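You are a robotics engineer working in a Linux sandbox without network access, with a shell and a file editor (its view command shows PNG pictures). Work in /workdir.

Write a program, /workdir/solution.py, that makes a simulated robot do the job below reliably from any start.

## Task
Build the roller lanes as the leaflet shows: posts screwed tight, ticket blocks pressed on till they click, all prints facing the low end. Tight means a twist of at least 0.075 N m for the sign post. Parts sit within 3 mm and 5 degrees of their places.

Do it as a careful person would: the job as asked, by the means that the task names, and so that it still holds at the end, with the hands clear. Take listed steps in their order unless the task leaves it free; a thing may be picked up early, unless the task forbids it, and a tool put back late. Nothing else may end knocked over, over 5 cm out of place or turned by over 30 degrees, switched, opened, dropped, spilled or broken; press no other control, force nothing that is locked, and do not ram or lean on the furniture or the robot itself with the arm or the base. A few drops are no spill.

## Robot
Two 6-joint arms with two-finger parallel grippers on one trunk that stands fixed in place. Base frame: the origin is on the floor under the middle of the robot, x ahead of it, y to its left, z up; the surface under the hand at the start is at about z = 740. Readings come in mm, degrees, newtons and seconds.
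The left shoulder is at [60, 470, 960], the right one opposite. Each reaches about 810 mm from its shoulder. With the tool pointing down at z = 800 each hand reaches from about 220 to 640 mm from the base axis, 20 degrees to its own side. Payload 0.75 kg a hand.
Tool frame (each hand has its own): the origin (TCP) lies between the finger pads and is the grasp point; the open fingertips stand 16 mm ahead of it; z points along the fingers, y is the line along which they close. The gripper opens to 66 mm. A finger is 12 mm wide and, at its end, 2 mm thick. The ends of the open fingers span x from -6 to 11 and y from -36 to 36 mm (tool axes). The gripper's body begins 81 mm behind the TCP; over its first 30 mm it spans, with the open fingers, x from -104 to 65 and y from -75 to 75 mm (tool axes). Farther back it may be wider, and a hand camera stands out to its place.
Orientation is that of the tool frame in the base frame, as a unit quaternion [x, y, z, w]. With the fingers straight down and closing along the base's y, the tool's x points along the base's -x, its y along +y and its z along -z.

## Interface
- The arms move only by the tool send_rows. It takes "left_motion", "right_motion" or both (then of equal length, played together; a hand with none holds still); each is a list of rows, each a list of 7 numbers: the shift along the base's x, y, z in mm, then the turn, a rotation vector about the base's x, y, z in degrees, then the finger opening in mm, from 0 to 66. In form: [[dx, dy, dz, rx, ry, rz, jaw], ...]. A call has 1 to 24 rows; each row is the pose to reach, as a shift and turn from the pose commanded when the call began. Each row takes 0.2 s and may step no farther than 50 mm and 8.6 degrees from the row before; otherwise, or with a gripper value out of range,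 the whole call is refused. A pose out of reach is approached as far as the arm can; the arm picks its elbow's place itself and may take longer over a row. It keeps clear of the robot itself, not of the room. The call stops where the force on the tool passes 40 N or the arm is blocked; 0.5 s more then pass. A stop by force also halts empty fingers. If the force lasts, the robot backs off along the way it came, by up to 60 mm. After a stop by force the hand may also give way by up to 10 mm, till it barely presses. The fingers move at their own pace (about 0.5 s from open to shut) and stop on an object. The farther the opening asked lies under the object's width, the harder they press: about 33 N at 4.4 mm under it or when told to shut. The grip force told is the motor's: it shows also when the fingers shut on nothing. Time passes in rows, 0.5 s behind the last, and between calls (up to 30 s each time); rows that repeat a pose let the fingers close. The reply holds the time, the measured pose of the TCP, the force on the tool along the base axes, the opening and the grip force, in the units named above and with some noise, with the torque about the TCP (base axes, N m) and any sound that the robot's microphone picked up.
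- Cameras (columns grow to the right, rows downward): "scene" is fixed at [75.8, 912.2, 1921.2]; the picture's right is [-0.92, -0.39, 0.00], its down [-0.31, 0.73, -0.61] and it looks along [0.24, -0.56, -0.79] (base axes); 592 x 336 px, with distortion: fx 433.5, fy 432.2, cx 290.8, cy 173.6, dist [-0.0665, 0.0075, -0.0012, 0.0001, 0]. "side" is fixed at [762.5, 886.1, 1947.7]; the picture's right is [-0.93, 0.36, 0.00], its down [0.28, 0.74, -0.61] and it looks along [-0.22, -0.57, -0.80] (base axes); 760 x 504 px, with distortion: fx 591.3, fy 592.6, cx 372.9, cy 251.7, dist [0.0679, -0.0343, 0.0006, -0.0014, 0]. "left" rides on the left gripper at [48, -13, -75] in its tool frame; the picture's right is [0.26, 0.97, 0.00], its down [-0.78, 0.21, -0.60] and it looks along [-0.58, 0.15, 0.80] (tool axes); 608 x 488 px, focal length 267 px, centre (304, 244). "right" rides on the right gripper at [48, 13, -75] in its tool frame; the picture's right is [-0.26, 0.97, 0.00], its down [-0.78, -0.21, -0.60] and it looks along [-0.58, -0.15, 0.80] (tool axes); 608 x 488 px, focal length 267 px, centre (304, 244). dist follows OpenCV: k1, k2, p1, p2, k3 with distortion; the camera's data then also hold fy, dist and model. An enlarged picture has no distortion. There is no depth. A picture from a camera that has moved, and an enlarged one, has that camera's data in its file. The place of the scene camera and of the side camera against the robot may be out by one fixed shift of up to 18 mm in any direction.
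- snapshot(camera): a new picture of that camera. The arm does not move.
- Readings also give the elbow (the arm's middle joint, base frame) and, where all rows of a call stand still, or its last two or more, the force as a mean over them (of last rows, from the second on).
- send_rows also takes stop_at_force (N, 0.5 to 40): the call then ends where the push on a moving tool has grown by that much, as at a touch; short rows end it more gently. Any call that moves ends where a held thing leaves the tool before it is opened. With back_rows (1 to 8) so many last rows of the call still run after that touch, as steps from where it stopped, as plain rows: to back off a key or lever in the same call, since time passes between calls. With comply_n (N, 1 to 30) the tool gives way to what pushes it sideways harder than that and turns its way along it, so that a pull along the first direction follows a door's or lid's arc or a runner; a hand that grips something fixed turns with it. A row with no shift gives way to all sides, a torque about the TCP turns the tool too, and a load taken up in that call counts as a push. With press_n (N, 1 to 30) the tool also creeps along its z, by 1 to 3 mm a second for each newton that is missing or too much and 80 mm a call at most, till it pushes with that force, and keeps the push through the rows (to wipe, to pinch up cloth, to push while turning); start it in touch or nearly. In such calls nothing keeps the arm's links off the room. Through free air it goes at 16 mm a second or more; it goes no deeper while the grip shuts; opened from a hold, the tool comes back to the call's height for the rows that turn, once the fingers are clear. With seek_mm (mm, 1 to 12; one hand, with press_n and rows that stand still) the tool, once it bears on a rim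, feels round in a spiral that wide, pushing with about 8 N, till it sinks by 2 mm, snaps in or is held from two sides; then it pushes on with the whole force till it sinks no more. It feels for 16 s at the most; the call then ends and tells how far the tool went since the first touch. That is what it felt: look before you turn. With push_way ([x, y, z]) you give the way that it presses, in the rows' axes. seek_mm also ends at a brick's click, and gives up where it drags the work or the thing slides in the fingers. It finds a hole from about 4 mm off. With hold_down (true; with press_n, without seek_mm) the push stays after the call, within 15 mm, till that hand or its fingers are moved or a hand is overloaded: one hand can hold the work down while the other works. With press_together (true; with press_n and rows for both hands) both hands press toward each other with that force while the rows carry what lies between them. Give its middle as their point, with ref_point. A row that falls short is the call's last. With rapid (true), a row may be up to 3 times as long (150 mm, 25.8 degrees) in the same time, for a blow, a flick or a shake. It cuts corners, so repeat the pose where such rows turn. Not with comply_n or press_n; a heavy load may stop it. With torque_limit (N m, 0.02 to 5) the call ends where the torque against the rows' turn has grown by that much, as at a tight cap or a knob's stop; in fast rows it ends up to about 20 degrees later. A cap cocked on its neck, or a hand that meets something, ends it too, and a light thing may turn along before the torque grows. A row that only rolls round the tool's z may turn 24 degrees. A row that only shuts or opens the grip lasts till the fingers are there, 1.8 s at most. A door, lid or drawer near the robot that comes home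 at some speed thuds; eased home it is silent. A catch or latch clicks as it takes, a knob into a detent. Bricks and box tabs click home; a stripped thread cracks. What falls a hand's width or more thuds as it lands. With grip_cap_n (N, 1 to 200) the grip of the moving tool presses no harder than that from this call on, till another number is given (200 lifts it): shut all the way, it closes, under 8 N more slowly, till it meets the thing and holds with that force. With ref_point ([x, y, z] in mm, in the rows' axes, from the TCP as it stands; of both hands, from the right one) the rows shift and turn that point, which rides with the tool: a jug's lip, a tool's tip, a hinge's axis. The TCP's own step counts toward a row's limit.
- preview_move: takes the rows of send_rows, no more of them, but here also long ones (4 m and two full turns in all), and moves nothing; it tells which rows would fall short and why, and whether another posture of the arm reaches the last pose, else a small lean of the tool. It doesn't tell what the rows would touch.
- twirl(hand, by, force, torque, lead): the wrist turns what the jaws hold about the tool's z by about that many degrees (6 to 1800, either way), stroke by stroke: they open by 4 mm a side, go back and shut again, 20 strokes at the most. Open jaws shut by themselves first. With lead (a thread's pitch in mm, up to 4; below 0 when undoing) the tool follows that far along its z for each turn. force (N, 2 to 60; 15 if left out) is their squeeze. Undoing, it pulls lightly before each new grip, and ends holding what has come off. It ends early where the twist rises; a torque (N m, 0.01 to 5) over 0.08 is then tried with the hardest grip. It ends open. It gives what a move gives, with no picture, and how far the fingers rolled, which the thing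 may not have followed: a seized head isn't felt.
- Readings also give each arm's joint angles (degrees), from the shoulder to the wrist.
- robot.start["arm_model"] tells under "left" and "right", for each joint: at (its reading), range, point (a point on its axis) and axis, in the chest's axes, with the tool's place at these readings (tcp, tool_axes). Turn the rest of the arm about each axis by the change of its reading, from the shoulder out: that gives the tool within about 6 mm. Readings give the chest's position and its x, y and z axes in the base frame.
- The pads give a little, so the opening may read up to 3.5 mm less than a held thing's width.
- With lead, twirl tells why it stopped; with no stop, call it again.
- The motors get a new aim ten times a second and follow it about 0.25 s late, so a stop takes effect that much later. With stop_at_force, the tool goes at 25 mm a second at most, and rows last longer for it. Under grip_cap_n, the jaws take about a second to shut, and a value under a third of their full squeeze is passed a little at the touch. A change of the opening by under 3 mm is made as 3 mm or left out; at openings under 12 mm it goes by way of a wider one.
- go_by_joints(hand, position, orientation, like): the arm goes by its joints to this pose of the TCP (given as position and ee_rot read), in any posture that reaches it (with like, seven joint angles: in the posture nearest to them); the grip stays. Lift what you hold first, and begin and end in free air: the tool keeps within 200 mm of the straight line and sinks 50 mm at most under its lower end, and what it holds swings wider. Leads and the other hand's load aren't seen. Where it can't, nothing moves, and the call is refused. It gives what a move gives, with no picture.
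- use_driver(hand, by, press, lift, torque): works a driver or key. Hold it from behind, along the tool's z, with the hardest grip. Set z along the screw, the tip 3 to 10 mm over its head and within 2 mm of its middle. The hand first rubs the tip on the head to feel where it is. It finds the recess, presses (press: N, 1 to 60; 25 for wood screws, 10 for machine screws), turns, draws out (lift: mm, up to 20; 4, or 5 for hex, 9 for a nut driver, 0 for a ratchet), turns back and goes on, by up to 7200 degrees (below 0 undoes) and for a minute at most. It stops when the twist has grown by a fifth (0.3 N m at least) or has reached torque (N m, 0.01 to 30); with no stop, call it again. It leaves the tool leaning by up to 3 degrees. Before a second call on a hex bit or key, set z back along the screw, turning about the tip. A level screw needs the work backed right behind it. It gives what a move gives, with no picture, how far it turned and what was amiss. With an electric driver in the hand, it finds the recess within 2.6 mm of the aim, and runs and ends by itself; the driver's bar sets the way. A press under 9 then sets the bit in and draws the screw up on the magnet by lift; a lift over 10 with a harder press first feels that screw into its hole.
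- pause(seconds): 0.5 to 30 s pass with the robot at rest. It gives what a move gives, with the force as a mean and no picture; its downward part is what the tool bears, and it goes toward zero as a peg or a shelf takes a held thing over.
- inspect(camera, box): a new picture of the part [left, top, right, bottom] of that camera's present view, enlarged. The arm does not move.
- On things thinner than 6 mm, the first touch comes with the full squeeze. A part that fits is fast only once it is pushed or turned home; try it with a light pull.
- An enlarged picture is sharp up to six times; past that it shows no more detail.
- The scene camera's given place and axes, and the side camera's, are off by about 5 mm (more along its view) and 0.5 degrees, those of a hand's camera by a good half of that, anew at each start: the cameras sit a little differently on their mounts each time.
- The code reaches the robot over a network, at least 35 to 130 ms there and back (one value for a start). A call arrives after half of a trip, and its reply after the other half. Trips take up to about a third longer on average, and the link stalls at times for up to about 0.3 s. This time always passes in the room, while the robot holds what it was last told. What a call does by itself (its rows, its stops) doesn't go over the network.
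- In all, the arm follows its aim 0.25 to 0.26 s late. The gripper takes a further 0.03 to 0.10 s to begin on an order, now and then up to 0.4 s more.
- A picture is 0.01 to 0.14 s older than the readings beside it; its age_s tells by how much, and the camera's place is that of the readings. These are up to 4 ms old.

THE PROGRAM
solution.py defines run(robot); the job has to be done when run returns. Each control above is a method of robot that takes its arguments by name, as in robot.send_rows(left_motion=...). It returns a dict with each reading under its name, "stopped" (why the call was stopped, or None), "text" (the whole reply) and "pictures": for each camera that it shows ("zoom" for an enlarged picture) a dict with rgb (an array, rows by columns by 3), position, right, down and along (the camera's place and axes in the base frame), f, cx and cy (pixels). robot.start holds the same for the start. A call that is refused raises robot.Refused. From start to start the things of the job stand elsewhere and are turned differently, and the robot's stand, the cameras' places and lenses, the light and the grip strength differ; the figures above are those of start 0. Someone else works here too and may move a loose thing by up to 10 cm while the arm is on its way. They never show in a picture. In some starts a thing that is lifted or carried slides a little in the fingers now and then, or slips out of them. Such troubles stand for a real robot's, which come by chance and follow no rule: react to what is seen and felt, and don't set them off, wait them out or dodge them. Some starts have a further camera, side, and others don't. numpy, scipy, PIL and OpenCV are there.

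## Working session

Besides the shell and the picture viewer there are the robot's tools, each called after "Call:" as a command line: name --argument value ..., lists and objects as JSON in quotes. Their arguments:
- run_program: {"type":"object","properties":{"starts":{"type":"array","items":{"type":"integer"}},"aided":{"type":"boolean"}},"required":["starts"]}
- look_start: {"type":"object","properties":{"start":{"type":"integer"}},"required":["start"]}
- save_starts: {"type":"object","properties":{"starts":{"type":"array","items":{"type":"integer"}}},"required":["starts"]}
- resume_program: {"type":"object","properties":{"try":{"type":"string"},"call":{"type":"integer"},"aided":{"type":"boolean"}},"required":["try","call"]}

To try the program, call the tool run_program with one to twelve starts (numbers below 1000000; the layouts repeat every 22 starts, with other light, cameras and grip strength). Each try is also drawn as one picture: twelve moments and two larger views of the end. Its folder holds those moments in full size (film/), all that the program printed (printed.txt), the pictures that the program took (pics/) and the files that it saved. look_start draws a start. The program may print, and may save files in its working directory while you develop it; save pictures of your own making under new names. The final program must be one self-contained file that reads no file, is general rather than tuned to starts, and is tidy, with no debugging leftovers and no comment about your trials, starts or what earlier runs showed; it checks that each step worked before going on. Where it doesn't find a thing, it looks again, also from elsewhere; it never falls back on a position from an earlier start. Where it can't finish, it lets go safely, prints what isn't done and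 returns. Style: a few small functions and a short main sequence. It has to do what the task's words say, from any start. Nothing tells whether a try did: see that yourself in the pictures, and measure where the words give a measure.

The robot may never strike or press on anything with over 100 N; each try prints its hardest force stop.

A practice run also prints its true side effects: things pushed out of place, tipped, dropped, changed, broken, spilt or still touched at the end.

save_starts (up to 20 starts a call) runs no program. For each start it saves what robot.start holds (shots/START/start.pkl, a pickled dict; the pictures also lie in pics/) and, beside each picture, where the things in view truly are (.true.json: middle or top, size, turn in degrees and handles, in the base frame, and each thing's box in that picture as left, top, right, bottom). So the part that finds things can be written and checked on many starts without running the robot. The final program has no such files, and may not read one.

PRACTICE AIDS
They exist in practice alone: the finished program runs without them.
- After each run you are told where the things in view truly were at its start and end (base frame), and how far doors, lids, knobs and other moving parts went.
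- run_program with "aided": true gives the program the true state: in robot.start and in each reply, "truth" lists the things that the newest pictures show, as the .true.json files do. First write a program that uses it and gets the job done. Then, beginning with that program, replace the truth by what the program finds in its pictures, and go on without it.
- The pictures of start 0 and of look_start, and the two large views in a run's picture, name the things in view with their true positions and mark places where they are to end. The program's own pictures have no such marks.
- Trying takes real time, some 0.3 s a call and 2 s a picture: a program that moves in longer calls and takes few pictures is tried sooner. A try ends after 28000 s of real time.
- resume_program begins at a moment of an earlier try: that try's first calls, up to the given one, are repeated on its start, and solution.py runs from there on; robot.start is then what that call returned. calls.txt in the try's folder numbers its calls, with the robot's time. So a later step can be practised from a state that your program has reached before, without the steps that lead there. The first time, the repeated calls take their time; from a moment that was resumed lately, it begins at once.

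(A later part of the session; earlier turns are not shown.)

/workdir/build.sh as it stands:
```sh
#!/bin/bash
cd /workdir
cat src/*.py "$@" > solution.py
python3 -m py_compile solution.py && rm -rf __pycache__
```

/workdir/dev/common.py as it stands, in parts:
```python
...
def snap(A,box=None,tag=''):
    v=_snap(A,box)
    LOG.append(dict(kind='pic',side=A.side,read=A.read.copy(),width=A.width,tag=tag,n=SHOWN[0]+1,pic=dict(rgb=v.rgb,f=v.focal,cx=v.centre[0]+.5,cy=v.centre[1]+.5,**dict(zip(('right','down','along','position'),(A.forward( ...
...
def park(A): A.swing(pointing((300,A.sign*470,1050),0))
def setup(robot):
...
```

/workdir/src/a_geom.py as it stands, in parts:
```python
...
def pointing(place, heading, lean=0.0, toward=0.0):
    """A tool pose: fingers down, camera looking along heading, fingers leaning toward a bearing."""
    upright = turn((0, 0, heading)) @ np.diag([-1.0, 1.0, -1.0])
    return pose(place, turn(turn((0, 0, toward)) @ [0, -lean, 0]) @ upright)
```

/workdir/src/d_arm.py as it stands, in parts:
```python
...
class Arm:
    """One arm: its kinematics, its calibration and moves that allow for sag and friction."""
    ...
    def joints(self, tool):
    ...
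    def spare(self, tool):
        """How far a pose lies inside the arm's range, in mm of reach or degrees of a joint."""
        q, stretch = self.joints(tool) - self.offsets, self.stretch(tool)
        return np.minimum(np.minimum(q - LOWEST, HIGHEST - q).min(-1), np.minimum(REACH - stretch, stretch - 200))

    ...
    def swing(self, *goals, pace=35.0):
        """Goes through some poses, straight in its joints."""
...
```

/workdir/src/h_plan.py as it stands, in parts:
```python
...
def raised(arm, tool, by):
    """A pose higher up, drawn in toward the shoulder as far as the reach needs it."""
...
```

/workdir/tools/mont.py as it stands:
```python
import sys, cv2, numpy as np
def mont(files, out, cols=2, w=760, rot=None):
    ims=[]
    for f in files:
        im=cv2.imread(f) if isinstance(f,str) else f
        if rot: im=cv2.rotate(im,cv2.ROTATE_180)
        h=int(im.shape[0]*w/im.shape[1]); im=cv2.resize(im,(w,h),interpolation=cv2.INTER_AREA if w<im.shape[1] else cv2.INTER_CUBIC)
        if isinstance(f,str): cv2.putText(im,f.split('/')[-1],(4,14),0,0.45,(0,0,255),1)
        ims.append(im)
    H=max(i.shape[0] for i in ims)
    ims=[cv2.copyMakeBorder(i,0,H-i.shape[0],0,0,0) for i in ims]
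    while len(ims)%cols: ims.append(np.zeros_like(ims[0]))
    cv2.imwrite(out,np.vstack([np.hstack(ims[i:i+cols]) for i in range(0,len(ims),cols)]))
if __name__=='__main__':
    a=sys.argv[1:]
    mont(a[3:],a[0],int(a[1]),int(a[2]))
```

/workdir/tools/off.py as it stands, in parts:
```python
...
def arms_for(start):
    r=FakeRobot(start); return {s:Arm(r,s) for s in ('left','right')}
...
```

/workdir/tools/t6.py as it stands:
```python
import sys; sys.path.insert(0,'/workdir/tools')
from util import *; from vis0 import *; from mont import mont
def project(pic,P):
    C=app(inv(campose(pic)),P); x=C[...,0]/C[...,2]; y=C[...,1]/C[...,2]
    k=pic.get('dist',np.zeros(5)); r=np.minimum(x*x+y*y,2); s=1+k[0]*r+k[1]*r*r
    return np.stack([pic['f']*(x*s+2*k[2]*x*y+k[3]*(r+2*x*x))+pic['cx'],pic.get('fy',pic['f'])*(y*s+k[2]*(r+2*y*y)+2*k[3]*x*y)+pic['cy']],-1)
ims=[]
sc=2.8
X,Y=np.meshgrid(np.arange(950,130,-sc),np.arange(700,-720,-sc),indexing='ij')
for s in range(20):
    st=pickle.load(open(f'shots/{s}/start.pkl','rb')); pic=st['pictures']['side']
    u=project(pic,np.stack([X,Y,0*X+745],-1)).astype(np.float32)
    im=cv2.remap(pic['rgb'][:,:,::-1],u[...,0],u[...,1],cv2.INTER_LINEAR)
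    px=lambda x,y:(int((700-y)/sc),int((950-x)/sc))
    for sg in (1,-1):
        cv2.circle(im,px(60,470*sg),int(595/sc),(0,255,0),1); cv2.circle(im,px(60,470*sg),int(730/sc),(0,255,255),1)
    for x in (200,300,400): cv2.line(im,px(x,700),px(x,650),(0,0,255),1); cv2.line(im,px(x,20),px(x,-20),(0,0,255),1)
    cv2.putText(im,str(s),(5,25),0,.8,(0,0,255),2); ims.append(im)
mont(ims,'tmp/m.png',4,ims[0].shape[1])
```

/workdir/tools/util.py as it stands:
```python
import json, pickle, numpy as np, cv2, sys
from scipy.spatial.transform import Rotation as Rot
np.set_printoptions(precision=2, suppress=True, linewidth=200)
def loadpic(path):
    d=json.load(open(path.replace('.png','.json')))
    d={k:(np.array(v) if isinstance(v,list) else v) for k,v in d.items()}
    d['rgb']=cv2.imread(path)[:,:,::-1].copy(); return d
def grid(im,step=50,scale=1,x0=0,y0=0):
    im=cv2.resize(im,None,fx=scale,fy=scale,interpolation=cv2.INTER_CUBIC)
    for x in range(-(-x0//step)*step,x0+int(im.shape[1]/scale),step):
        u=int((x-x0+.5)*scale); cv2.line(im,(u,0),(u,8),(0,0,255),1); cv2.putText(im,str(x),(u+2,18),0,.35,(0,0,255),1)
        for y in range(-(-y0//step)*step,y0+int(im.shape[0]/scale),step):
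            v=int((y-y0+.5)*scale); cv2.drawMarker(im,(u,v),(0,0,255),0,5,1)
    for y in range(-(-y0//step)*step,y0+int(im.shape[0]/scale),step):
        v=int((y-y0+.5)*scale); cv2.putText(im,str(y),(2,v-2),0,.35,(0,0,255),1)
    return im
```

```bash
cd /workdir && sed -e 's/^sc=2.8/sc=3.2/' -e 's/for x in (200,300,400): .*/for x in (250,300): cv2.line(im,px(x,700),px(x,-700),(0,0,255),1)/' -e '/cv2.circle/d' -e '/for sg in/d' tools/t6.py > tools/t6b.py && python3 tools/t6b.py
```

```text
(no output)
```

View /workdir/tmp/m.png

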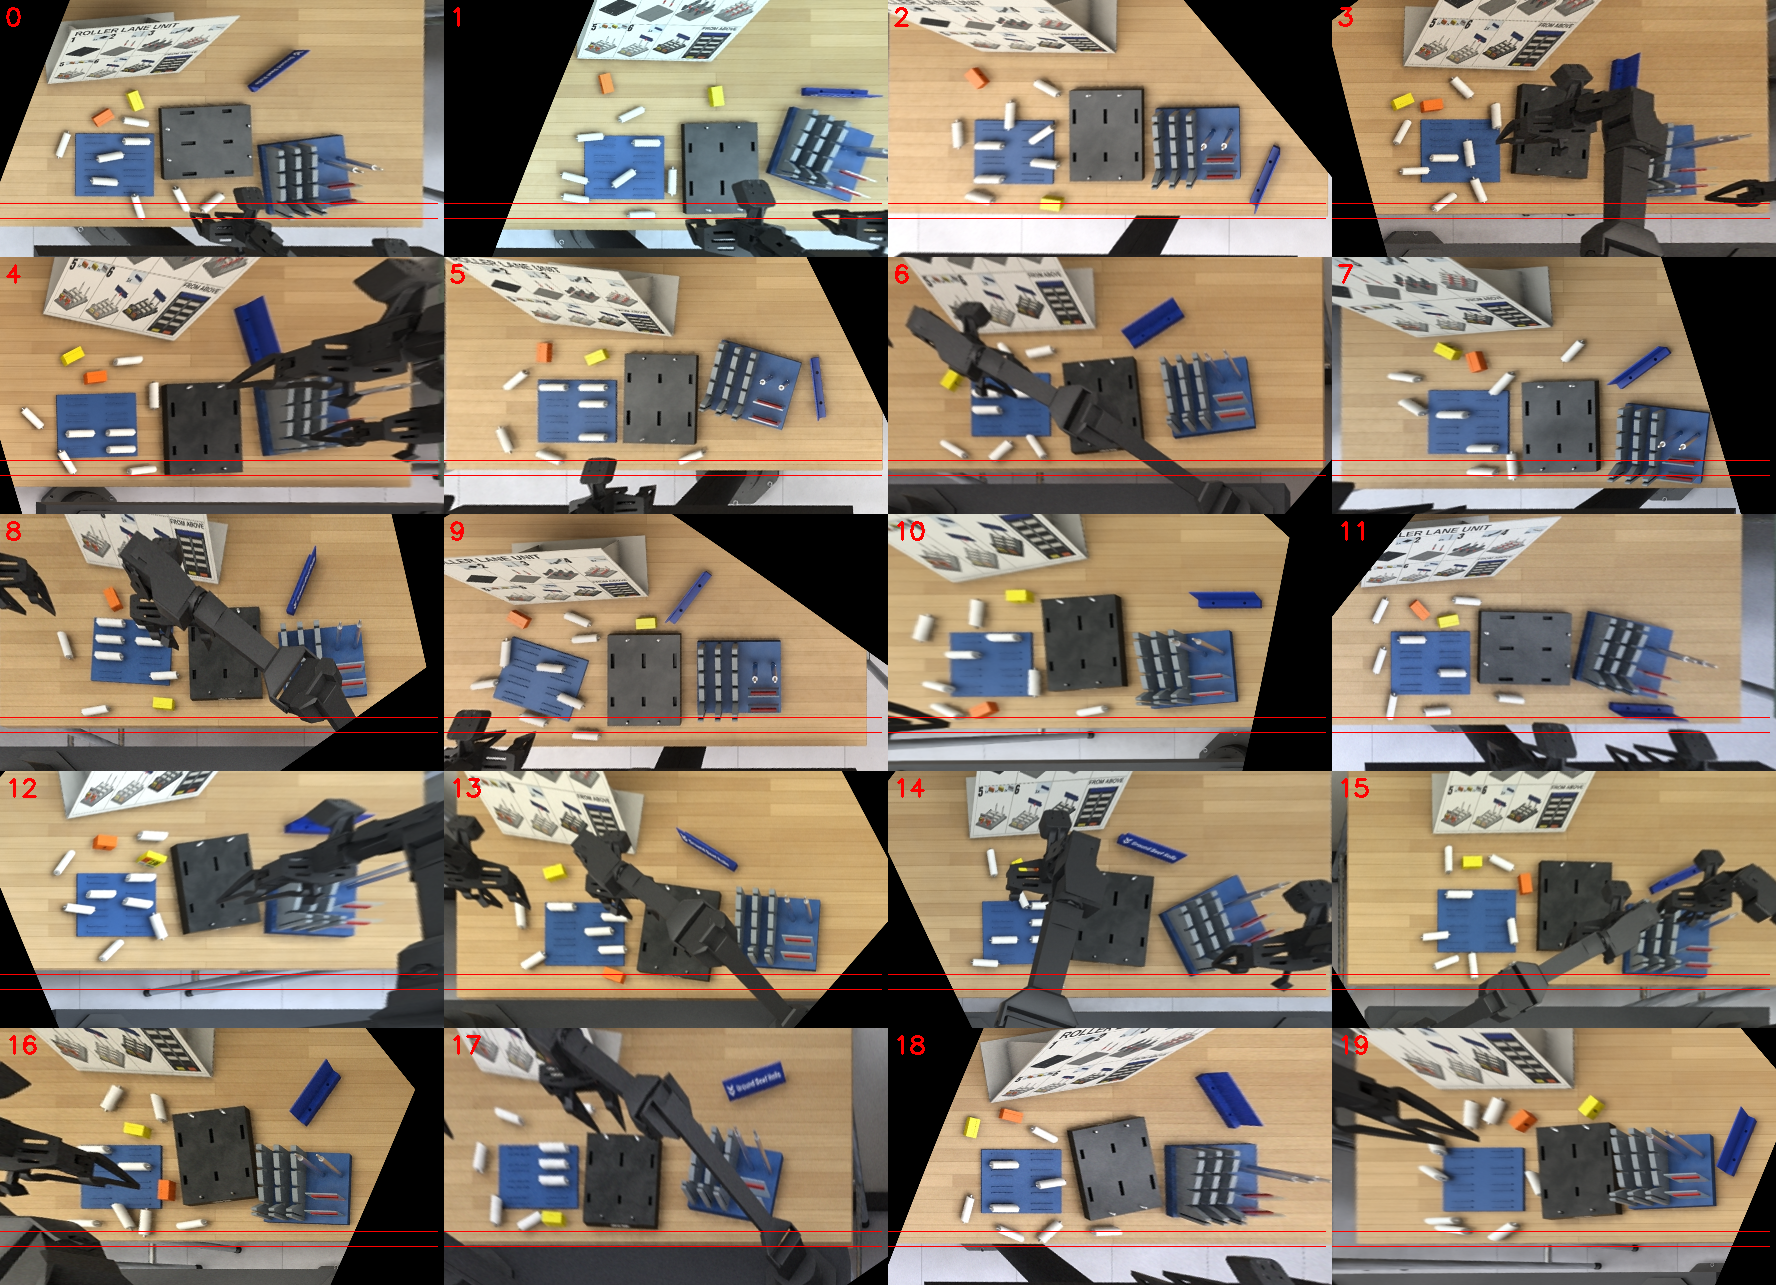

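```bash
cd /workdir && rm -f tmp/cal_*.pkl && cat > dev/e12.py <<'EOF'
def survey_poses(arm):
    spots=[(270,430,0),(420,430,0),(500,420,22),(480,150,22),(410,160,0),(270,150,0)]
    return [raised(arm,pointing((x,arm.sign*y,1090),0,lean),0) for x,y,lean in spots]
def main(robot):
    L,R=Arm(robot,'left'),Arm(robot,'right')
    for A in (L,R): park(A)
    for A in (L,R):
        for T in survey_poses(A): A.swing(T); snap(A,None,'survey')
        park(A)
    robot.start.update({k:v for k,v in A.reply.items() if k.startswith(('left_','right_'))})
    B=setup(robot)
EOF
./build.sh dev/common.py dev/e12.py; cd tools; python3 - <<'EOF'
from off import *
A=arms_for(0)
for a in A.values():
    for x,y,lean in [(270,430,0),(420,430,0),(500,420,22),(480,150,22),(410,160,0),(270,150,0)]:
        T=raised(a,pointing((x,a.sign*y,1090),0,lean),0); print(T[:3,3],a.joints(T),a.spare(T))
EOF
```

```text
[ 270.  430. 1090.] [ 10.78 -27.19 110.37  -0.    96.82  10.78] 26.177821156865434
[ 420.  430. 1090.] [ 6.34  0.81 83.34 -0.   95.85  6.34] 27.151388344777658
[ 500.  420. 1090.] [ 7.8   1.83 84.88 -3.07 71.5   8.21] 51.50205289703817
[ 480.  150. 1090.] [ 42.83  24.4   52.78 -14.78  86.44  41.62] 29.53568226720199
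[ 410.  160. 1090.] [ 41.53  24.56  49.66   0.   105.78  41.53] 17.217965949074383
[ 270.  150. 1090.] [56.73  4.89 78.24 -0.   96.87 56.73] 26.133318797548725
[ 270. -430. 1090.] [ 10.78 -27.19 110.37   0.    96.82  10.78] 26.177821156865434
[ 420. -430. 1090.] [ 6.34  0.81 83.34  0.   95.85  6.34] 27.151388344777658
[ 500. -420. 1090.] [ 7.8   1.83 84.88 -3.07 71.5   8.21] 51.50205289703817
[ 480. -150. 1090.] [ 42.83  24.4   52.78 -14.78  86.44  41.62] 29.53568226720199
[ 410. -160. 1090.] [ 41.53  24.56  49.66   0.   105.78  41.53] 17.217965949074383
[ 270. -150. 1090.] [56.73  4.89 78.24 -0.   96.87 56.73] 26.133318797548725
```

```bash
cd /workdir && ls && wc -l src/*.py dev/*.py tools/*.py && cat build.sh && cat src/a_geom.py src/b_shapes.py src/c_parts.py
```

```text
build.sh
dev
pics
runs
shots
solution.py
src
start0
tmp
tools
   100 src/a_geom.py
    97 src/b_shapes.py
    37 src/c_parts.py
   203 src/d_arm.py
   155 src/e_sight.py
    27 src/f_calib.py
   113 src/g_world.py
   149 src/h_plan.py
   196 src/i_skills.py
    47 dev/base0.py
    84 dev/base1.py
    75 dev/common.py
    27 dev/e1.py
    18 dev/e10.py
    14 dev/e11.py
    11 dev/e12.py
    39 dev/e2.py
    37 dev/e3.py
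    18 dev/e4.py
    25 dev/e5.py
    19 dev/e6.py
    21 dev/e7.py
    13 dev/e8.py
    13 dev/e9.py
    34 tools/kin0.py
    21 tools/lay.py
    16 tools/mont.py
    62 tools/off.py
    30 tools/t1.py
    16 tools/t10.py
    35 tools/t11.py
    12 tools/t12.py
    12 tools/t13.py
     7 tools/t14.py
    24 tools/t15.py
    33 tools/t16.py
    28 tools/t17.py
    22 tools/t18.py
    15 tools/t19.py
    37 tools/t2.py
    11 tools/t20.py
    16 tools/t21.py
    15 tools/t22.py
    16 tools/t23.py
    23 tools/t24.py
    22 tools/t3.py
    34 tools/t4.py
     8 tools/t5.py
    19 tools/t6.py
    17 tools/t6b.py
    26 tools/t7.py
     7 tools/t8.py
     6 tools/t9.py
    16 tools/util.py
    85 tools/vis0.py
  2263 total
#!/bin/bash
cd /workdir
cat src/*.py "$@" > solution.py
python3 -m py_compile solution.py && rm -rf __pycache__
"""Builds the roller lane unit with two soft arms, guided by the hand cameras.

Lengths are in mm, angles in degrees, poses are 4x4 matrices in the base frame.
"""
import itertools
from collections import namedtuple
from functools import cached_property, lru_cache

import cv2
import numpy as np
from scipy.optimize import least_squares
from scipy.spatial import ConvexHull
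from scipy.spatial.transform import Rotation

TABLE = 740.0
X, Y, Z = np.eye(3)
UP = Z


class Trouble(Exception):
    """A step did not work out."""


# ---------------------------------------------------------------- geometry

def turn(vector):
    return Rotation.from_rotvec(np.radians(vector)).as_matrix()


def turn_of(matrix):
    return np.degrees(Rotation.from_matrix(matrix[..., :3, :3]).as_rotvec())


def pose(place=(0, 0, 0), by=(0, 0, 0)):
    """A pose from a place and a rotation vector or matrix."""
    result = np.eye(4)
    result[:3, 3] = place
    result[:3, :3] = by if np.ndim(by) == 2 else turn(by)
    return result


def flat(x, y, z, yaw=0.0):
    return pose((x, y, z), (0, 0, yaw))


def yaw_of(where):
    return np.degrees(np.arctan2(where[1, 0], where[0, 0]))


def inverse(where):
    return pose(-where[:3, :3].T @ where[:3, 3], where[:3, :3].T)


def carry(where, points):
    return np.asarray(points, float) @ where[:3, :3].T + where[:3, 3]


def shifted(where, by):
    return pose(where[:3, 3] + by, where[:3, :3])


def backed(tool, by):
    return tool @ pose((0, 0, -by))


def step_of(where):
    return np.r_[where[:3, 3], turn_of(where)]


def stepped(where, step):
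    return where @ pose(step[:3], step[3:])


def between(a, b, share):
    return pose(a[:3, 3] + share * (b[:3, 3] - a[:3, 3]), turn(share * turn_of(b @ inverse(a))) @ a[:3, :3])


def length(vector):
    return np.linalg.norm(vector, axis=-1)


def unit(vector):
    return np.asarray(vector) / np.maximum(length(vector), 1e-9)[..., None]


def angle(a, b):
    return np.degrees(np.arccos(np.clip(unit(a) @ unit(b), -1, 1)))


def about(point, vector):
    """A turn about an axis through a point, to put in front of a pose."""
    return pose(point, vector) @ pose(-np.asarray(point, float))


def pointing(place, heading, lean=0.0, toward=0.0):
    """A tool pose: fingers down, camera looking along heading, fingers leaning toward a bearing."""
    upright = turn((0, 0, heading)) @ np.diag([-1.0, 1.0, -1.0])
    return pose(place, turn(turn((0, 0, toward)) @ [0, -lean, 0]) @ upright)




# ---------------------------------------------------------------- shapes

class Shape:
    """Convex solids that hide and block, and the edges that a camera sees on them.

    An edge is two ends and two face normals; with normals it shows only as an outline.
    """

    def __init__(self, solids=(), edges=()):
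        self.solids, self.edges = [np.array(s, float) for s in solids], np.reshape(edges, (-1, 4, 3))

    def __add__(self, other):
        return Shape(self.solids + other.solids, np.vstack([self.edges, other.edges]))

    def at(self, where):
        edges = self.edges @ where[:3, :3].T
        edges[:, :2] += where[:3, 3]
        return Shape([carry(where, s) for s in self.solids], edges)

    @cached_property
    def planes(self):
        faces = [np.unique(ConvexHull(s).equations.round(3), axis=0) for s in self.solids]
        planes = np.tile([0, 0, 0, -1e3], (len(faces), max(map(len, faces)), 1))
        for row, face in zip(planes, faces):
            row[:len(face)] = face
        return planes

    @cached_property
    def cloud(self):
        """Points along the ridges of the solids."""
        points = []
        for solid in self.solids:
            hull = ConvexHull(solid)
            for face, others in enumerate(hull.neighbors):
                for other in others[others > face]:
                    if hull.equations[face, :3] @ hull.equations[other, :3] < 0.999:
                        a, b = solid[np.intersect1d(hull.simplices[face], hull.simplices[other])]
                        points += list(np.linspace(a, b, int(length(b - a) / 7) + 2))
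        return np.unique(np.round(points, 2), axis=0)

    def hides(self, eye, points):
        height = (self.planes[..., :3] @ eye + self.planes[..., 3])[..., None]
        slope = self.planes[..., :3] @ (points - eye).T
        share = -height / np.where(abs(slope) < 1e-9, 1e-9, slope)
        enter = np.where(slope <= -1e-9, share, 0).max(1).clip(0)
        leave = np.where(slope > -1e-9, share, 1).min(1).clip(None, 1)
        return ((leave - enter) * length(points - eye) > 0.7).any(0)

    def distance(self, points):
        return (self.planes[..., :3] @ points.T + self.planes[..., 3:]).max(1).min(0)


def lines(pairs):
    return Shape(edges=[(a, b, (0, 0, 0), (0, 0, 0)) for a, b in pairs])


def loop(points):
    return lines(zip(points, np.roll(points, -1, axis=0)))


def corners(xs, ys, zs):
    return np.array(list(itertools.product(xs, ys, zs)), float)


def rectangle(xs, ys, z):
    return loop(corners(xs, ys, [z])[[0, 1, 3, 2]])


def box(xs, ys, zs):
    points = corners(xs, ys, zs)
    return (Shape([points]) + rectangle(xs, ys, zs[0]) + rectangle(xs, ys, zs[1])
            + lines(zip(points[::2], points[1::2])))


def ring(radius, z, sides=24, first=0.0):
    turns = 2 * np.pi * (np.arange(sides) + first) / sides
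    return np.c_[radius * np.cos(turns), radius * np.sin(turns), np.full(sides, z)]


def round_part(*profile):
    """A convex body of revolution about z, from pairs of radius and height."""
    shape = Shape([np.vstack([ring(r, z, 12) for r, z in profile])])
    for (r0, z0), (r1, z1) in zip(profile, profile[1:]):
        normals = [ring(z1 - z0, r0 - r1, first=half) for half in (-0.5, 0.5)]
        shape += Shape(edges=np.stack([ring(r0, z0), ring(r1, z1), *normals], 1))
    return sum((loop(ring(r, z)) for r, z in profile), shape)


def comb(half, top, floor):
    """A plate across x that stands on a floor, from the (y, z) points of its upper outline."""
    outline = [(top[0][0], floor), *top, (top[-1][0], floor)]
    sides = [np.insert(outline, 0, x, axis=1) for x in (-half, half)]
    strips = [[(x, y, z) for x in (-half, half) for y, high in pair for z in (floor, high)]
              for pair in zip(top, top[1:]) if pair[1][0] > pair[0][0]]
    return Shape(strips) + loop(sides[0]) + loop(sides[1]) + lines(zip(*sides))


# ---------------------------------------------------------------- the gripper and the parts

@lru_cache(maxsize=64)
def fingers(opening):
    tip = np.vstack([corners((-4, 10), (-1, 2.5), [17]), corners((-16, 21), (3, 22), [-40])])
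    root = np.vstack([corners((-17, 26), (3, 25), (-42, -55)), corners((-17, 22), (4, 27), (-38, -72))])
    return Shape([(part + [0, opening / 2, 0]) * [1, side, 1] for part in (tip, root) for side in (-1, 1)])


def rail_top():
    points = [(-105, 53), (-102.5, 55.5), (-99, 55.5), (-96.5, 53), (-96.5, 5), (-91.5, 5), (-91.5, 53),
              (-89, 55.5), (-83, 55.5)]
    for y, z in AXLES:
        points += [(y - 6, z + 13.5), (y - 3.5, z + 11), (y - 3.5, z - 3), (y + 3.5, z - 3), (y + 3.5, z + 11),
                   (y + 6, z + 13.5)]
    return points + [(102.5, 46.5), (105, 44)]


DECK_TOP, HOLDER_TOP = TABLE + 21.0, TABLE + 16.0
LANES, RAIL_LINES, STUD_LINE, PIN_LINE, STOP_LINE = (-48, 48), (-96, 0, 96), 126, -127, -94
AXLES = [(-60 + 48 * k, 18 + 5 * k) for k in range(4)]

STUD, PIN = round_part((4, 0), (4, 10.5), (3, 11.5)), round_part((4, 0), (4, 10), (2.5, 14))
DECK = sum([rectangle((x - 5.5, x + 5.5), ys, 0) for x in RAIL_LINES for ys in ((37.5, 82.5), (-79.5, -50.5))]
           + [peg.at(flat(x, y, 0)) for peg, y in ((STUD, STUD_LINE), (PIN, PIN_LINE)) for x in LANES],
           box((-112, 112), (-140, 140), (-18, 0)))
HOLDER = box((-20, 240), (-110, 110), (-16, 0))
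RAIL = comb(8, rail_top(), 0)
POST = round_part((7.5, 0), (7.5, 100)) + round_part((4, 100), (4, 115.5), (2.5, 119))
STOP = box((-46, 46), (-2, 2), (0, 60)) + box((-39, 39), (-4.4, 4.4), (38.2, 45.8))
ROLLER = (round_part((9.5, -38.5), (11, -37), (11, 37), (9.5, 38.5))
          + round_part((3, 38.5), (3, 46)) + round_part((3, -46), (3, -38.5))).at(pose(by=(0, 90, 0)))
BLOCK = box((-30, 30), (-9, 9), (0, 32)) + rectangle((-30, 30), (-9, 9), 10) + loop(ring(4.3, 0))
HEADER = sum([loop(ring(4.3, z) + [x, 0, 0]) for x in LANES for z in (0, 12)],
             box((-95, 95), (-14, -10), (0, 50)) + box((-95, 95), (-10, 10), (0, 12)))
```

```bash
cd /workdir && cat src/d_arm.py src/e_sight.py src/f_calib.py
```

```text
# ---------------------------------------------------------------- arms

ELBOW, FOREARM, HAND = np.array([59.55, 0.0, 300.0]), 300.0, 199.7
FRICTION = np.array([0.18, 1.1, 0.45, 0.15, 0.22, 0.2])
SOFTNESS = np.array([0.38, 0.38, 0.15, 0.9, 0.3, 0.9])
LOWEST, HIGHEST = np.array([-60, -60, 0, -115, 14, -172]), np.array([140, 68, 170, 115, 123, 172])
REACH = 596.0


def spin(axis, degrees):
    c, s = np.cos(np.radians(degrees)), np.sin(np.radians(degrees))
    return np.array([[c, 0, s], [0, 1, 0], [-s, 0, c]] if axis == "y" else [[c, -s, 0], [s, c, 0], [0, 0, 1]])


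class Arm:
    """One arm: its kinematics, its calibration and moves that allow for sag and friction."""

    def __init__(self, robot, side):
        self.robot, self.side = robot, side
        self.sign = 1 if side == "left" else -1
        self.shoulder = np.array([60.0, 470.0 * self.sign, 960.0])
        self.offsets, self.mount_error, self.mounts = np.zeros(6), np.zeros(6), []
        self.band, self.slack = FRICTION.copy(), np.array([0, -0.6, 0, 0, 0, 0.0])
        self.take(robot.start)
        self.aim = self.read + self.sag(self.read) + self.band * self.slack
        self.jaw = 66.0

    def chain(self, q):
        """The tool's pose, the joints' axes and points on them."""
        base = spin("z", -self.sign * q[0])
        elbow = self.shoulder + base @ spin("y", q[1]) @ ELBOW
        fore = base @ spin("y", q[1] + q[2])
        wrist = elbow + FOREARM * fore[:, 2]
        hand = fore @ spin("z", -self.sign * q[3]) @ spin("y", q[4])
        tool = pose(wrist + HAND * hand[:, 2], hand @ spin("z", -self.sign * q[5]))
        axes = [-self.sign * UP, base[:, 1], base[:, 1], -self.sign * fore[:, 2], hand[:, 1], -self.sign * hand[:, 2]]
        return tool, np.array(axes), np.array([self.shoulder, self.shoulder, elbow, wrist, wrist, wrist])

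    def forward(self, q):
        return self.chain(q)[0]

    def jacobian(self, q):
        tool, axes, points = self.chain(q)
        return np.vstack([np.radians(np.cross(axes, tool[:3, 3] - points).T), axes.T])

    def stretch(self, tool):
        return length(tool[..., :3, 3] - HAND * tool[..., :3, 2] - self.shoulder)

    def joints(self, tool):
        x, y, z = (tool[..., :3, 3] - HAND * tool[..., :3, 2] - self.shoulder).T
        upper, kink = length(ELBOW), np.arctan2(ELBOW[0], ELBOW[2])
        bend = np.arccos(np.clip((x * x + y * y + z * z - upper ** 2 - FOREARM ** 2) / (2 * upper * FOREARM), -1, 1))
        lift = np.arctan2(np.hypot(x, y), z) - np.arctan2(FOREARM * np.sin(bend), upper + FOREARM * np.cos(bend))
        bearing = np.arctan2(y, x)
        rest = Rotation.from_euler("YZ", -np.stack([lift + bend, bearing], -1)).as_matrix() @ tool[..., :3, :3]
        return np.degrees(np.stack([
            -self.sign * bearing, lift - kink, bend + kink, -self.sign * np.arctan2(rest[..., 1, 2], rest[..., 0, 2]),
            np.arccos(np.clip(rest[..., 2, 2], -1, 1)), -self.sign * np.arctan2(rest[..., 2, 1], -rest[..., 2, 0])], -1))

    def spare(self, tool):
        """How far a pose lies inside the arm's range, in mm of reach or degrees of a joint."""
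        q, stretch = self.joints(tool) - self.offsets, self.stretch(tool)
        return np.minimum(np.minimum(q - LOWEST, HIGHEST - q).min(-1), np.minimum(REACH - stretch, stretch - 200))

    def sag(self, q):
        _, _, points = self.chain(q)
        elbow, wrist = length(points[2:4, :2] - self.shoulder[:2])
        return np.array([0, -0.0028 * wrist - 0.0002 * elbow, -0.001 * (wrist - elbow), 0, 0, 0])

    def take(self, reply):
        self.reply, self.width = reply, reply[self.side + "_width"]
        self.force = np.array(reply[self.side + "_force"])
        q = np.delete(reply[self.side + "_joint angles"], 2)
        told = pose(reply[self.side + "_position"], Rotation.from_quat(reply[self.side + "_ee_rot"]).as_matrix())
        model, weight = self.forward(q), np.repeat([10.0, 14.0], 3)
        miss = np.r_[told[:3, 3] - model[:3, 3], turn_of(told @ inverse(model))]
        jac = self.jacobian(q) * weight[:, None]
        self.read = q + np.linalg.solve(jac.T @ jac + np.eye(6) / 0.04 ** 2, jac.T @ (miss * weight))

    @property
    def tool(self):
        return self.forward(self.read + self.offsets)

    @property
    def lens(self):
        """The camera's pose in the tool frame."""
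        told = np.mean(self.mounts[:12], axis=0)
        return stepped(pose(told[:3], told[3:]), self.mount_error)

    def send(self, aims, **options):
        """Plays joint aims as rows; tells whether all of them ran."""
        aims = list(aims)
        while aims:
            start = last = self.forward(self.aim)
            rows = []
            while aims and len(rows) < 22:
                self.aim = aims.pop(0)
                goal = self.forward(self.aim)
                parts = int(max(length(goal[:3, 3] - last[:3, 3]) / 48, length(turn_of(goal @ inverse(last))) / 8.3)) + 1
                for k in range(1, parts + 1):
                    row = between(last, goal, k / parts)
                    rows.append([*map(float, row[:3, 3] - start[:3, 3]), *map(float, turn_of(row @ inverse(start))),
                                 float(self.jaw)])
                last = goal
            self.take(self.robot.send_rows(**{self.side + "_motion": rows}, **options))
            if self.reply["stopped"]:
                self.slack = np.zeros(6)
                self.aim = self.read + self.sag(self.read)
                return False
        return True

    def effort(self, q, force, point):
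        """How far the joints' aims must lead for the hand to push with a force at a point of the tool."""
        tool, axes, points = self.chain(q)
        return SOFTNESS * (np.cross(axes, carry(tool, point) - points) @ force) / 1000

    def follow(self, path, push=None, point=(0, 0, 0), **options):
        """Follows true joint angles, pushing with a force if one is given.

        In free air the end reading corrects the account of the aim.
        """
        before, last, slack, aims = self.read, self.read, self.slack, []
        for q in path:
            q = q - self.offsets
            slack = np.clip(slack + (q - last) / 0.06, -1, 1)
            aims.append(q + self.sag(q) + self.band * slack + (0 if push is None else self.effort(q, push, point)))
            last = q
        ran = self.send(aims, **options)
        if ran:
            self.slack = slack
        if ran and push is None:
            loose = np.clip((self.aim - self.read - self.sag(self.read)) / self.band, -1, 1)
            self.slack = np.where((abs(self.read - before) > 0.12) & (abs(slack) > 0.99), slack, loose)
            self.aim = self.read + self.sag(self.read) + self.band * self.slack
        return ran

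    def line(self, goal, pace=25.0, **options):
        start = self.tool
        rows = max(length(goal[:3, 3] - start[:3, 3]) / pace, length(turn_of(goal @ inverse(start))) / 6)
        return self.follow([self.joints(between(start, goal, s)) for s in eased(rows)], **options)

    def swing(self, *goals, pace=35.0):
        """Goes through some poses, straight in its joints."""
        start, path = self.read + self.offsets, []
        for end in map(self.joints, goals):
            marks = [self.forward(q) for q in np.linspace(start, end, 6)]
            rows = sum(max(length(b[:3, 3] - a[:3, 3]) / pace, length(turn_of(b @ inverse(a))) / 7.5)
                       for a, b in zip(marks, marks[1:]))
            path += [start + s * (end - start) for s in eased(rows)]
            start = end
        return self.follow(path)

    def miss(self, goal, point=(0, 0, 0)):
        return carry(goal, point) - carry(self.tool, point)

    def settle(self, goal, within=0.7, point=(0, 0, 0), tries=8):
        """Nudges the arm till a point that rides with the tool is at its goal."""
        for _ in range(tries):
            if length(self.miss(goal, point)) < within and length(turn_of(goal @ inverse(self.tool))) < 0.8:
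                return True
            self.follow([self.joints(goal)])
        return False

    def approach(self, goal, point=(0, 0, 0), within=0.5, tries=8):
        """Comes down to a pose with all joints' play taken up, anew till a point of the tool is over its goal."""
        q = self.joints(goal)
        run = q - self.joints(shifted(goal, 9 * UP))
        ways = np.where(run < 0, -1, 1)
        run = ways * np.maximum(abs(run), [0.5, 0.5, 0.8, 1, 1, 1])
        aim = q - self.offsets + self.sag(q)
        for n in range(tries):
            self.send([aim - share * run + self.band * ways * (1 if share < 1 else -1)
                       for share in (1, 1, 0.7, 0.4, 0.15, 0)])
            self.slack = 1.0 * ways
            miss = self.miss(goal, point)
            if length(miss[:2]) < within * (1 + n / 10) and abs(miss[2]) < 1.5:
                break
            aim = aim + (q - self.offsets - self.read) / (n + 1.5)

    def press(self, force, point=(0, 0, 0), **options):
        """Pushes with about this force from where the hand stands."""
        lead = self.effort(self.read, force, point)
        aim = self.read + self.sag(self.read) + lead + self.band * np.clip(lead / 0.2, -1, 1)
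        return self.send(np.linspace(self.aim, aim, 5)[1:], **options)

    def relax(self):
        self.slack = np.zeros(6)
        self.send(np.linspace(self.aim, self.read + self.sag(self.read), 3)[1:])

    def grip(self, jaw, **options):
        self.jaw = float(np.clip(jaw, 0, 66))
        self.send([self.aim], **options)


def eased(rows):
    """Shares of a move, with a soft start and end."""
    if rows <= 0.3:
        return [1.0]
    count = int(np.ceil(rows)) + 2
    speed = np.minimum(np.minimum(np.arange(1, count + 1) / 2, np.arange(count, 0, -1) / 3), 1)
    return np.cumsum(speed) / speed.sum()




# ---------------------------------------------------------------- pictures

class View:
    """A picture from a hand camera, with the place that the arm's calibration gives it."""

    def __init__(self, arm, picture):
        self.arm, self.read, self.width, self.rgb = arm, arm.read, arm.width, picture["rgb"]
        self.focal, self.centre = picture["f"], np.array([picture["cx"], picture["cy"]]) - 0.5
        self.size = np.array(self.rgb.shape[1::-1])
        axes = Rotation.from_matrix(np.column_stack([picture[k] for k in ("right", "down", "along")]))
        arm.mounts.append(step_of(inverse(arm.forward(arm.read)) @ pose(picture["position"], axes.as_matrix())))
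        self.smooth = cv2.GaussianBlur(self.rgb.astype(np.float32), (0, 0), 0.8)

    @property
    def tool(self):
        return self.arm.forward(self.read + self.arm.offsets)

    @property
    def camera(self):
        return self.tool @ self.arm.lens

    def pixels(self, points):
        """Where points given in the camera's frame show."""
        return points[..., :2] / np.maximum(points[..., 2:], 1.0) * self.focal + self.centre

    @cached_property
    def clear(self):
        """The pixels that the fingers leave free."""
        mask = np.ones(self.size[::-1], np.uint8)
        for solid in fingers(self.width).at(inverse(self.arm.lens)).solids:
            cv2.fillConvexPoly(mask, cv2.convexHull(self.pixels(solid).astype(np.int32)), 0)
        mask[[0, -1]] = mask[:, [0, -1]] = 0
        return cv2.erode(mask, np.ones((7, 7), np.uint8)) > 0

    def pick(self, image, pixels):
        column, row = np.moveaxis(np.clip(np.rint(pixels), 0, self.size - 1).astype(int), -1, 0)
        return image[row, column]

    def shows(self, points):
        return (points[..., 2] > 15) & self.pick(self.clear, self.pixels(points))

    def samples(self, shape, where, hiders=(), step=5.0):
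        """Points on a shape's edges that should show here, and the edges' directions."""
        local = inverse(self.camera) @ where
        eye = inverse(local)[:3, 3]
        a, b, one, other = shape.edges.transpose(1, 0, 2)
        live = ((a - eye) * one).sum(1) * ((a - eye) * other).sum(1) <= 0
        a, b = a[live], b[live]
        near, far = carry(local, a), carry(local, b)
        spans = length(np.cross(near, far)) / np.maximum(length(near + far) / 2, 60) ** 2 * self.focal
        ends = np.cumsum(spans)
        marks = np.arange(step / 2, ends[-1], step)
        edge = np.searchsorted(ends, marks)
        points = b[edge] + ((ends[edge] - marks) / spans[edge])[:, None] * (a - b)[edge]
        keep = self.shows(carry(local, points))
        for other_shape, other_place in [(shape, where), *hiders]:
            into = inverse(other_place) @ where
            keep[keep] = ~other_shape.hides(carry(into, eye), carry(into, points[keep]))
        return points[keep], unit(b - a)[edge][keep]

    def across(self, local, points, along):
        """The pixels of edge points and the edges' normals in the picture."""
        at = self.pixels(carry(local, points))
        way = unit(self.pixels(carry(local, points + along)) - at)
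        return at, way[:, ::-1] * [-1, 1]

    def nearest_edges(self, at, normal, reach):
        """For each pixel the best edge along its normal, and how plain that edge is."""
        steps = np.arange(-reach - 1.5, reach + 1.6, 0.5)
        spots = at[:, None] + steps[:, None] * normal[:, None]
        sideways = normal[:, None, ::-1] * [1.5, -1.5]
        colours = np.mean([cv2.remap(self.smooth, (spots + k * sideways).astype(np.float32), None, cv2.INTER_LINEAR,
                                     borderMode=cv2.BORDER_REPLICATE) for k in (-1, 0, 1)], axis=0)
        change = length(colours[:, 2:] - colours[:, :-2])
        before, middle, after = change[:, :-2], change[:, 1:-1], change[:, 2:]
        contrast = middle / (colours[:, 2:-2].mean(2) + 25)
        worth = ((middle >= before) & (middle > after) & (contrast > 0.035)) * np.sqrt(contrast.clip(0, 0.4))
        best = np.arange(len(at)), (worth * np.exp(-(steps[2:-2] / reach) ** 2)).argmax(1)
        bend = np.minimum(before[best] - 2 * middle[best] + after[best], -1e-6)
        shift = steps[2:-2][best[1]] + (0.25 * (before[best] - after[best]) / bend).clip(-0.5, 0.5)
        return at + shift[:, None] * normal, (worth[best] > 0) * np.minimum(contrast[best] / 0.12, 1)

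    @cached_property
    def slopes(self):
        """The strongest colour change at each pixel, as a vector of length up to 1."""
        change = np.stack([cv2.Sobel(self.smooth, -1, 1 - k, k) / 8 for k in (0, 1)], -1)
        change = np.take_along_axis(change, length(change).argmax(2)[..., None, None], 2)[:, :, 0]
        contrast = length(change) / (self.smooth.mean(2) + 25)
        return unit(change) * ((contrast - 0.01) / 0.05).clip(0, 1)[..., None]


class Fit:
    """The pose near a guess at which a shape's edges lie best on the edges in some views.

    spread says how far off the guess may be, in mm and degrees along the shape's own axes.
    """

    def __init__(self, views, shape, guess, spread, reaches=(6, 4, 3, 2), hiders=()):
        self.place, self.share, self.count = guess, 0.0, 0
        self.knowledge = prior = np.diag(1 / np.square(spread, dtype=float))
        for reach in reaches:
            self.pairs = [p for p in (self.match(view, shape, hiders, reach) for view in views) if p]
            if not self.pairs:
                return
            for _ in range(4):
                miss, slope, plain = (np.concatenate(x) for x in zip(*(self.misses(*p) for p in self.pairs)))
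                weight = plain / (1 + (miss / (0.3 * reach)) ** 2) ** 2
                self.knowledge = slope.T * weight @ slope + prior
                pull = slope.T * weight @ miss - prior @ step_of(inverse(guess) @ self.place)
                self.place = stepped(self.place, np.linalg.solve(self.knowledge, pull))
            self.weight, self.count = weight, int(np.sum((plain > 0) & (abs(miss) < 1)))
            self.share = self.count / len(miss)

    def match(self, view, shape, hiders, reach):
        points, along = view.samples(shape, self.place, hiders)
        if len(points):
            at, normal = view.across(inverse(view.camera) @ self.place, points, along)
            return (view, points, normal, *view.nearest_edges(at, normal, reach))

    def misses(self, view, points, normal, found, plain):
        local = inverse(view.camera) @ self.place
        seen = carry(local, points)
        slope = np.c_[normal, -(normal * seen[:, :2]).sum(1) / seen[:, 2]] * view.focal / seen[:, 2:] @ local[:3, :3]
        return ((found - view.pixels(seen)) * normal).sum(1), np.c_[slope, np.radians(np.cross(points, slope))], plain

    @property
    def doubt(self):
        return np.sqrt(np.diag(np.linalg.inv(self.knowledge)))


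def scan(view, shape, guess, steps, hiders=(), best=3):
    """Those steps from a guess that put the shape's edges best on the picture's."""
    points, along = view.samples(shape, guess, hiders)
    if len(points) < 8:
        return []
    points, along = (x[::len(points) // 150 + 1] for x in (points, along))
    local = inverse(view.camera) @ guess
    turns = local[:3, :3] @ turn(steps[:, 3:])
    seen = points @ turns.transpose(0, 2, 1) + carry(local, steps[:, :3])[:, None]
    at = view.pixels(seen)
    way = unit(view.pixels(seen + along @ turns.transpose(0, 2, 1)) - at)
    slope = view.pick(view.slopes, at)
    agree = abs(way[..., 0] * slope[..., 1] - way[..., 1] * slope[..., 0]) - abs((way * slope).sum(2))
    score, found = (agree * view.pick(view.clear, at)).mean(1), []
    for _ in range(best):
        k = score.argmax()
        found.append(stepped(guess, steps[k]))
        score[length(at - at[k]).mean(1) < 3] = -1
    return found


def lattice(spread, counts):
    return np.array(list(itertools.product(*(np.linspace(-s, s, n) if n > 1 else [0] for s, n in zip(spread, counts)))))


# ---------------------------------------------------------------- calibration

def calibrate(arms, sights, deck):
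    """Joint offsets, camera mounts and the deck's pose that agree with all sights of the deck.

    A sight is a view, the deck's pose in its camera and the weights of that pose.
    """
    usual = np.tile(np.r_[np.full(6, 3.0), np.full(3, 3.0), np.full(3, 0.3)], len(arms))

    def misfit(values):
        for arm, own in zip(arms, values[3:].reshape(-1, 12)):
            arm.offsets, arm.mount_error = own[:6], own[6:]
        where = flat(*values[:2], DECK_TOP, values[2])
        misses = [weights @ step_of(inverse(view.camera @ seen) @ where) for view, seen, weights in sights]
        return np.concatenate([m / (1 + m @ m / 60) ** 0.25 for m in misses] + [values[3:] / usual])

    first = np.concatenate([deck[:2, 3], [yaw_of(deck)], *(np.r_[arm.offsets, arm.mount_error] for arm in arms)])
    values = least_squares(misfit, first, method="lm", xtol=1e-5, ftol=1e-5).x
    misses = misfit(values)[:6 * len(sights)].reshape(-1, 6)
    return flat(*values[:2], DECK_TOP, values[2]), length(misses)


def sight_of(view, fit):
    scatter = np.linalg.inv(fit.knowledge) + np.diag(np.repeat([0.25, 0.05], 3) ** 2)
    return view, inverse(view.camera) @ fit.place, np.linalg.cholesky(np.linalg.inv(scatter)).T
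```

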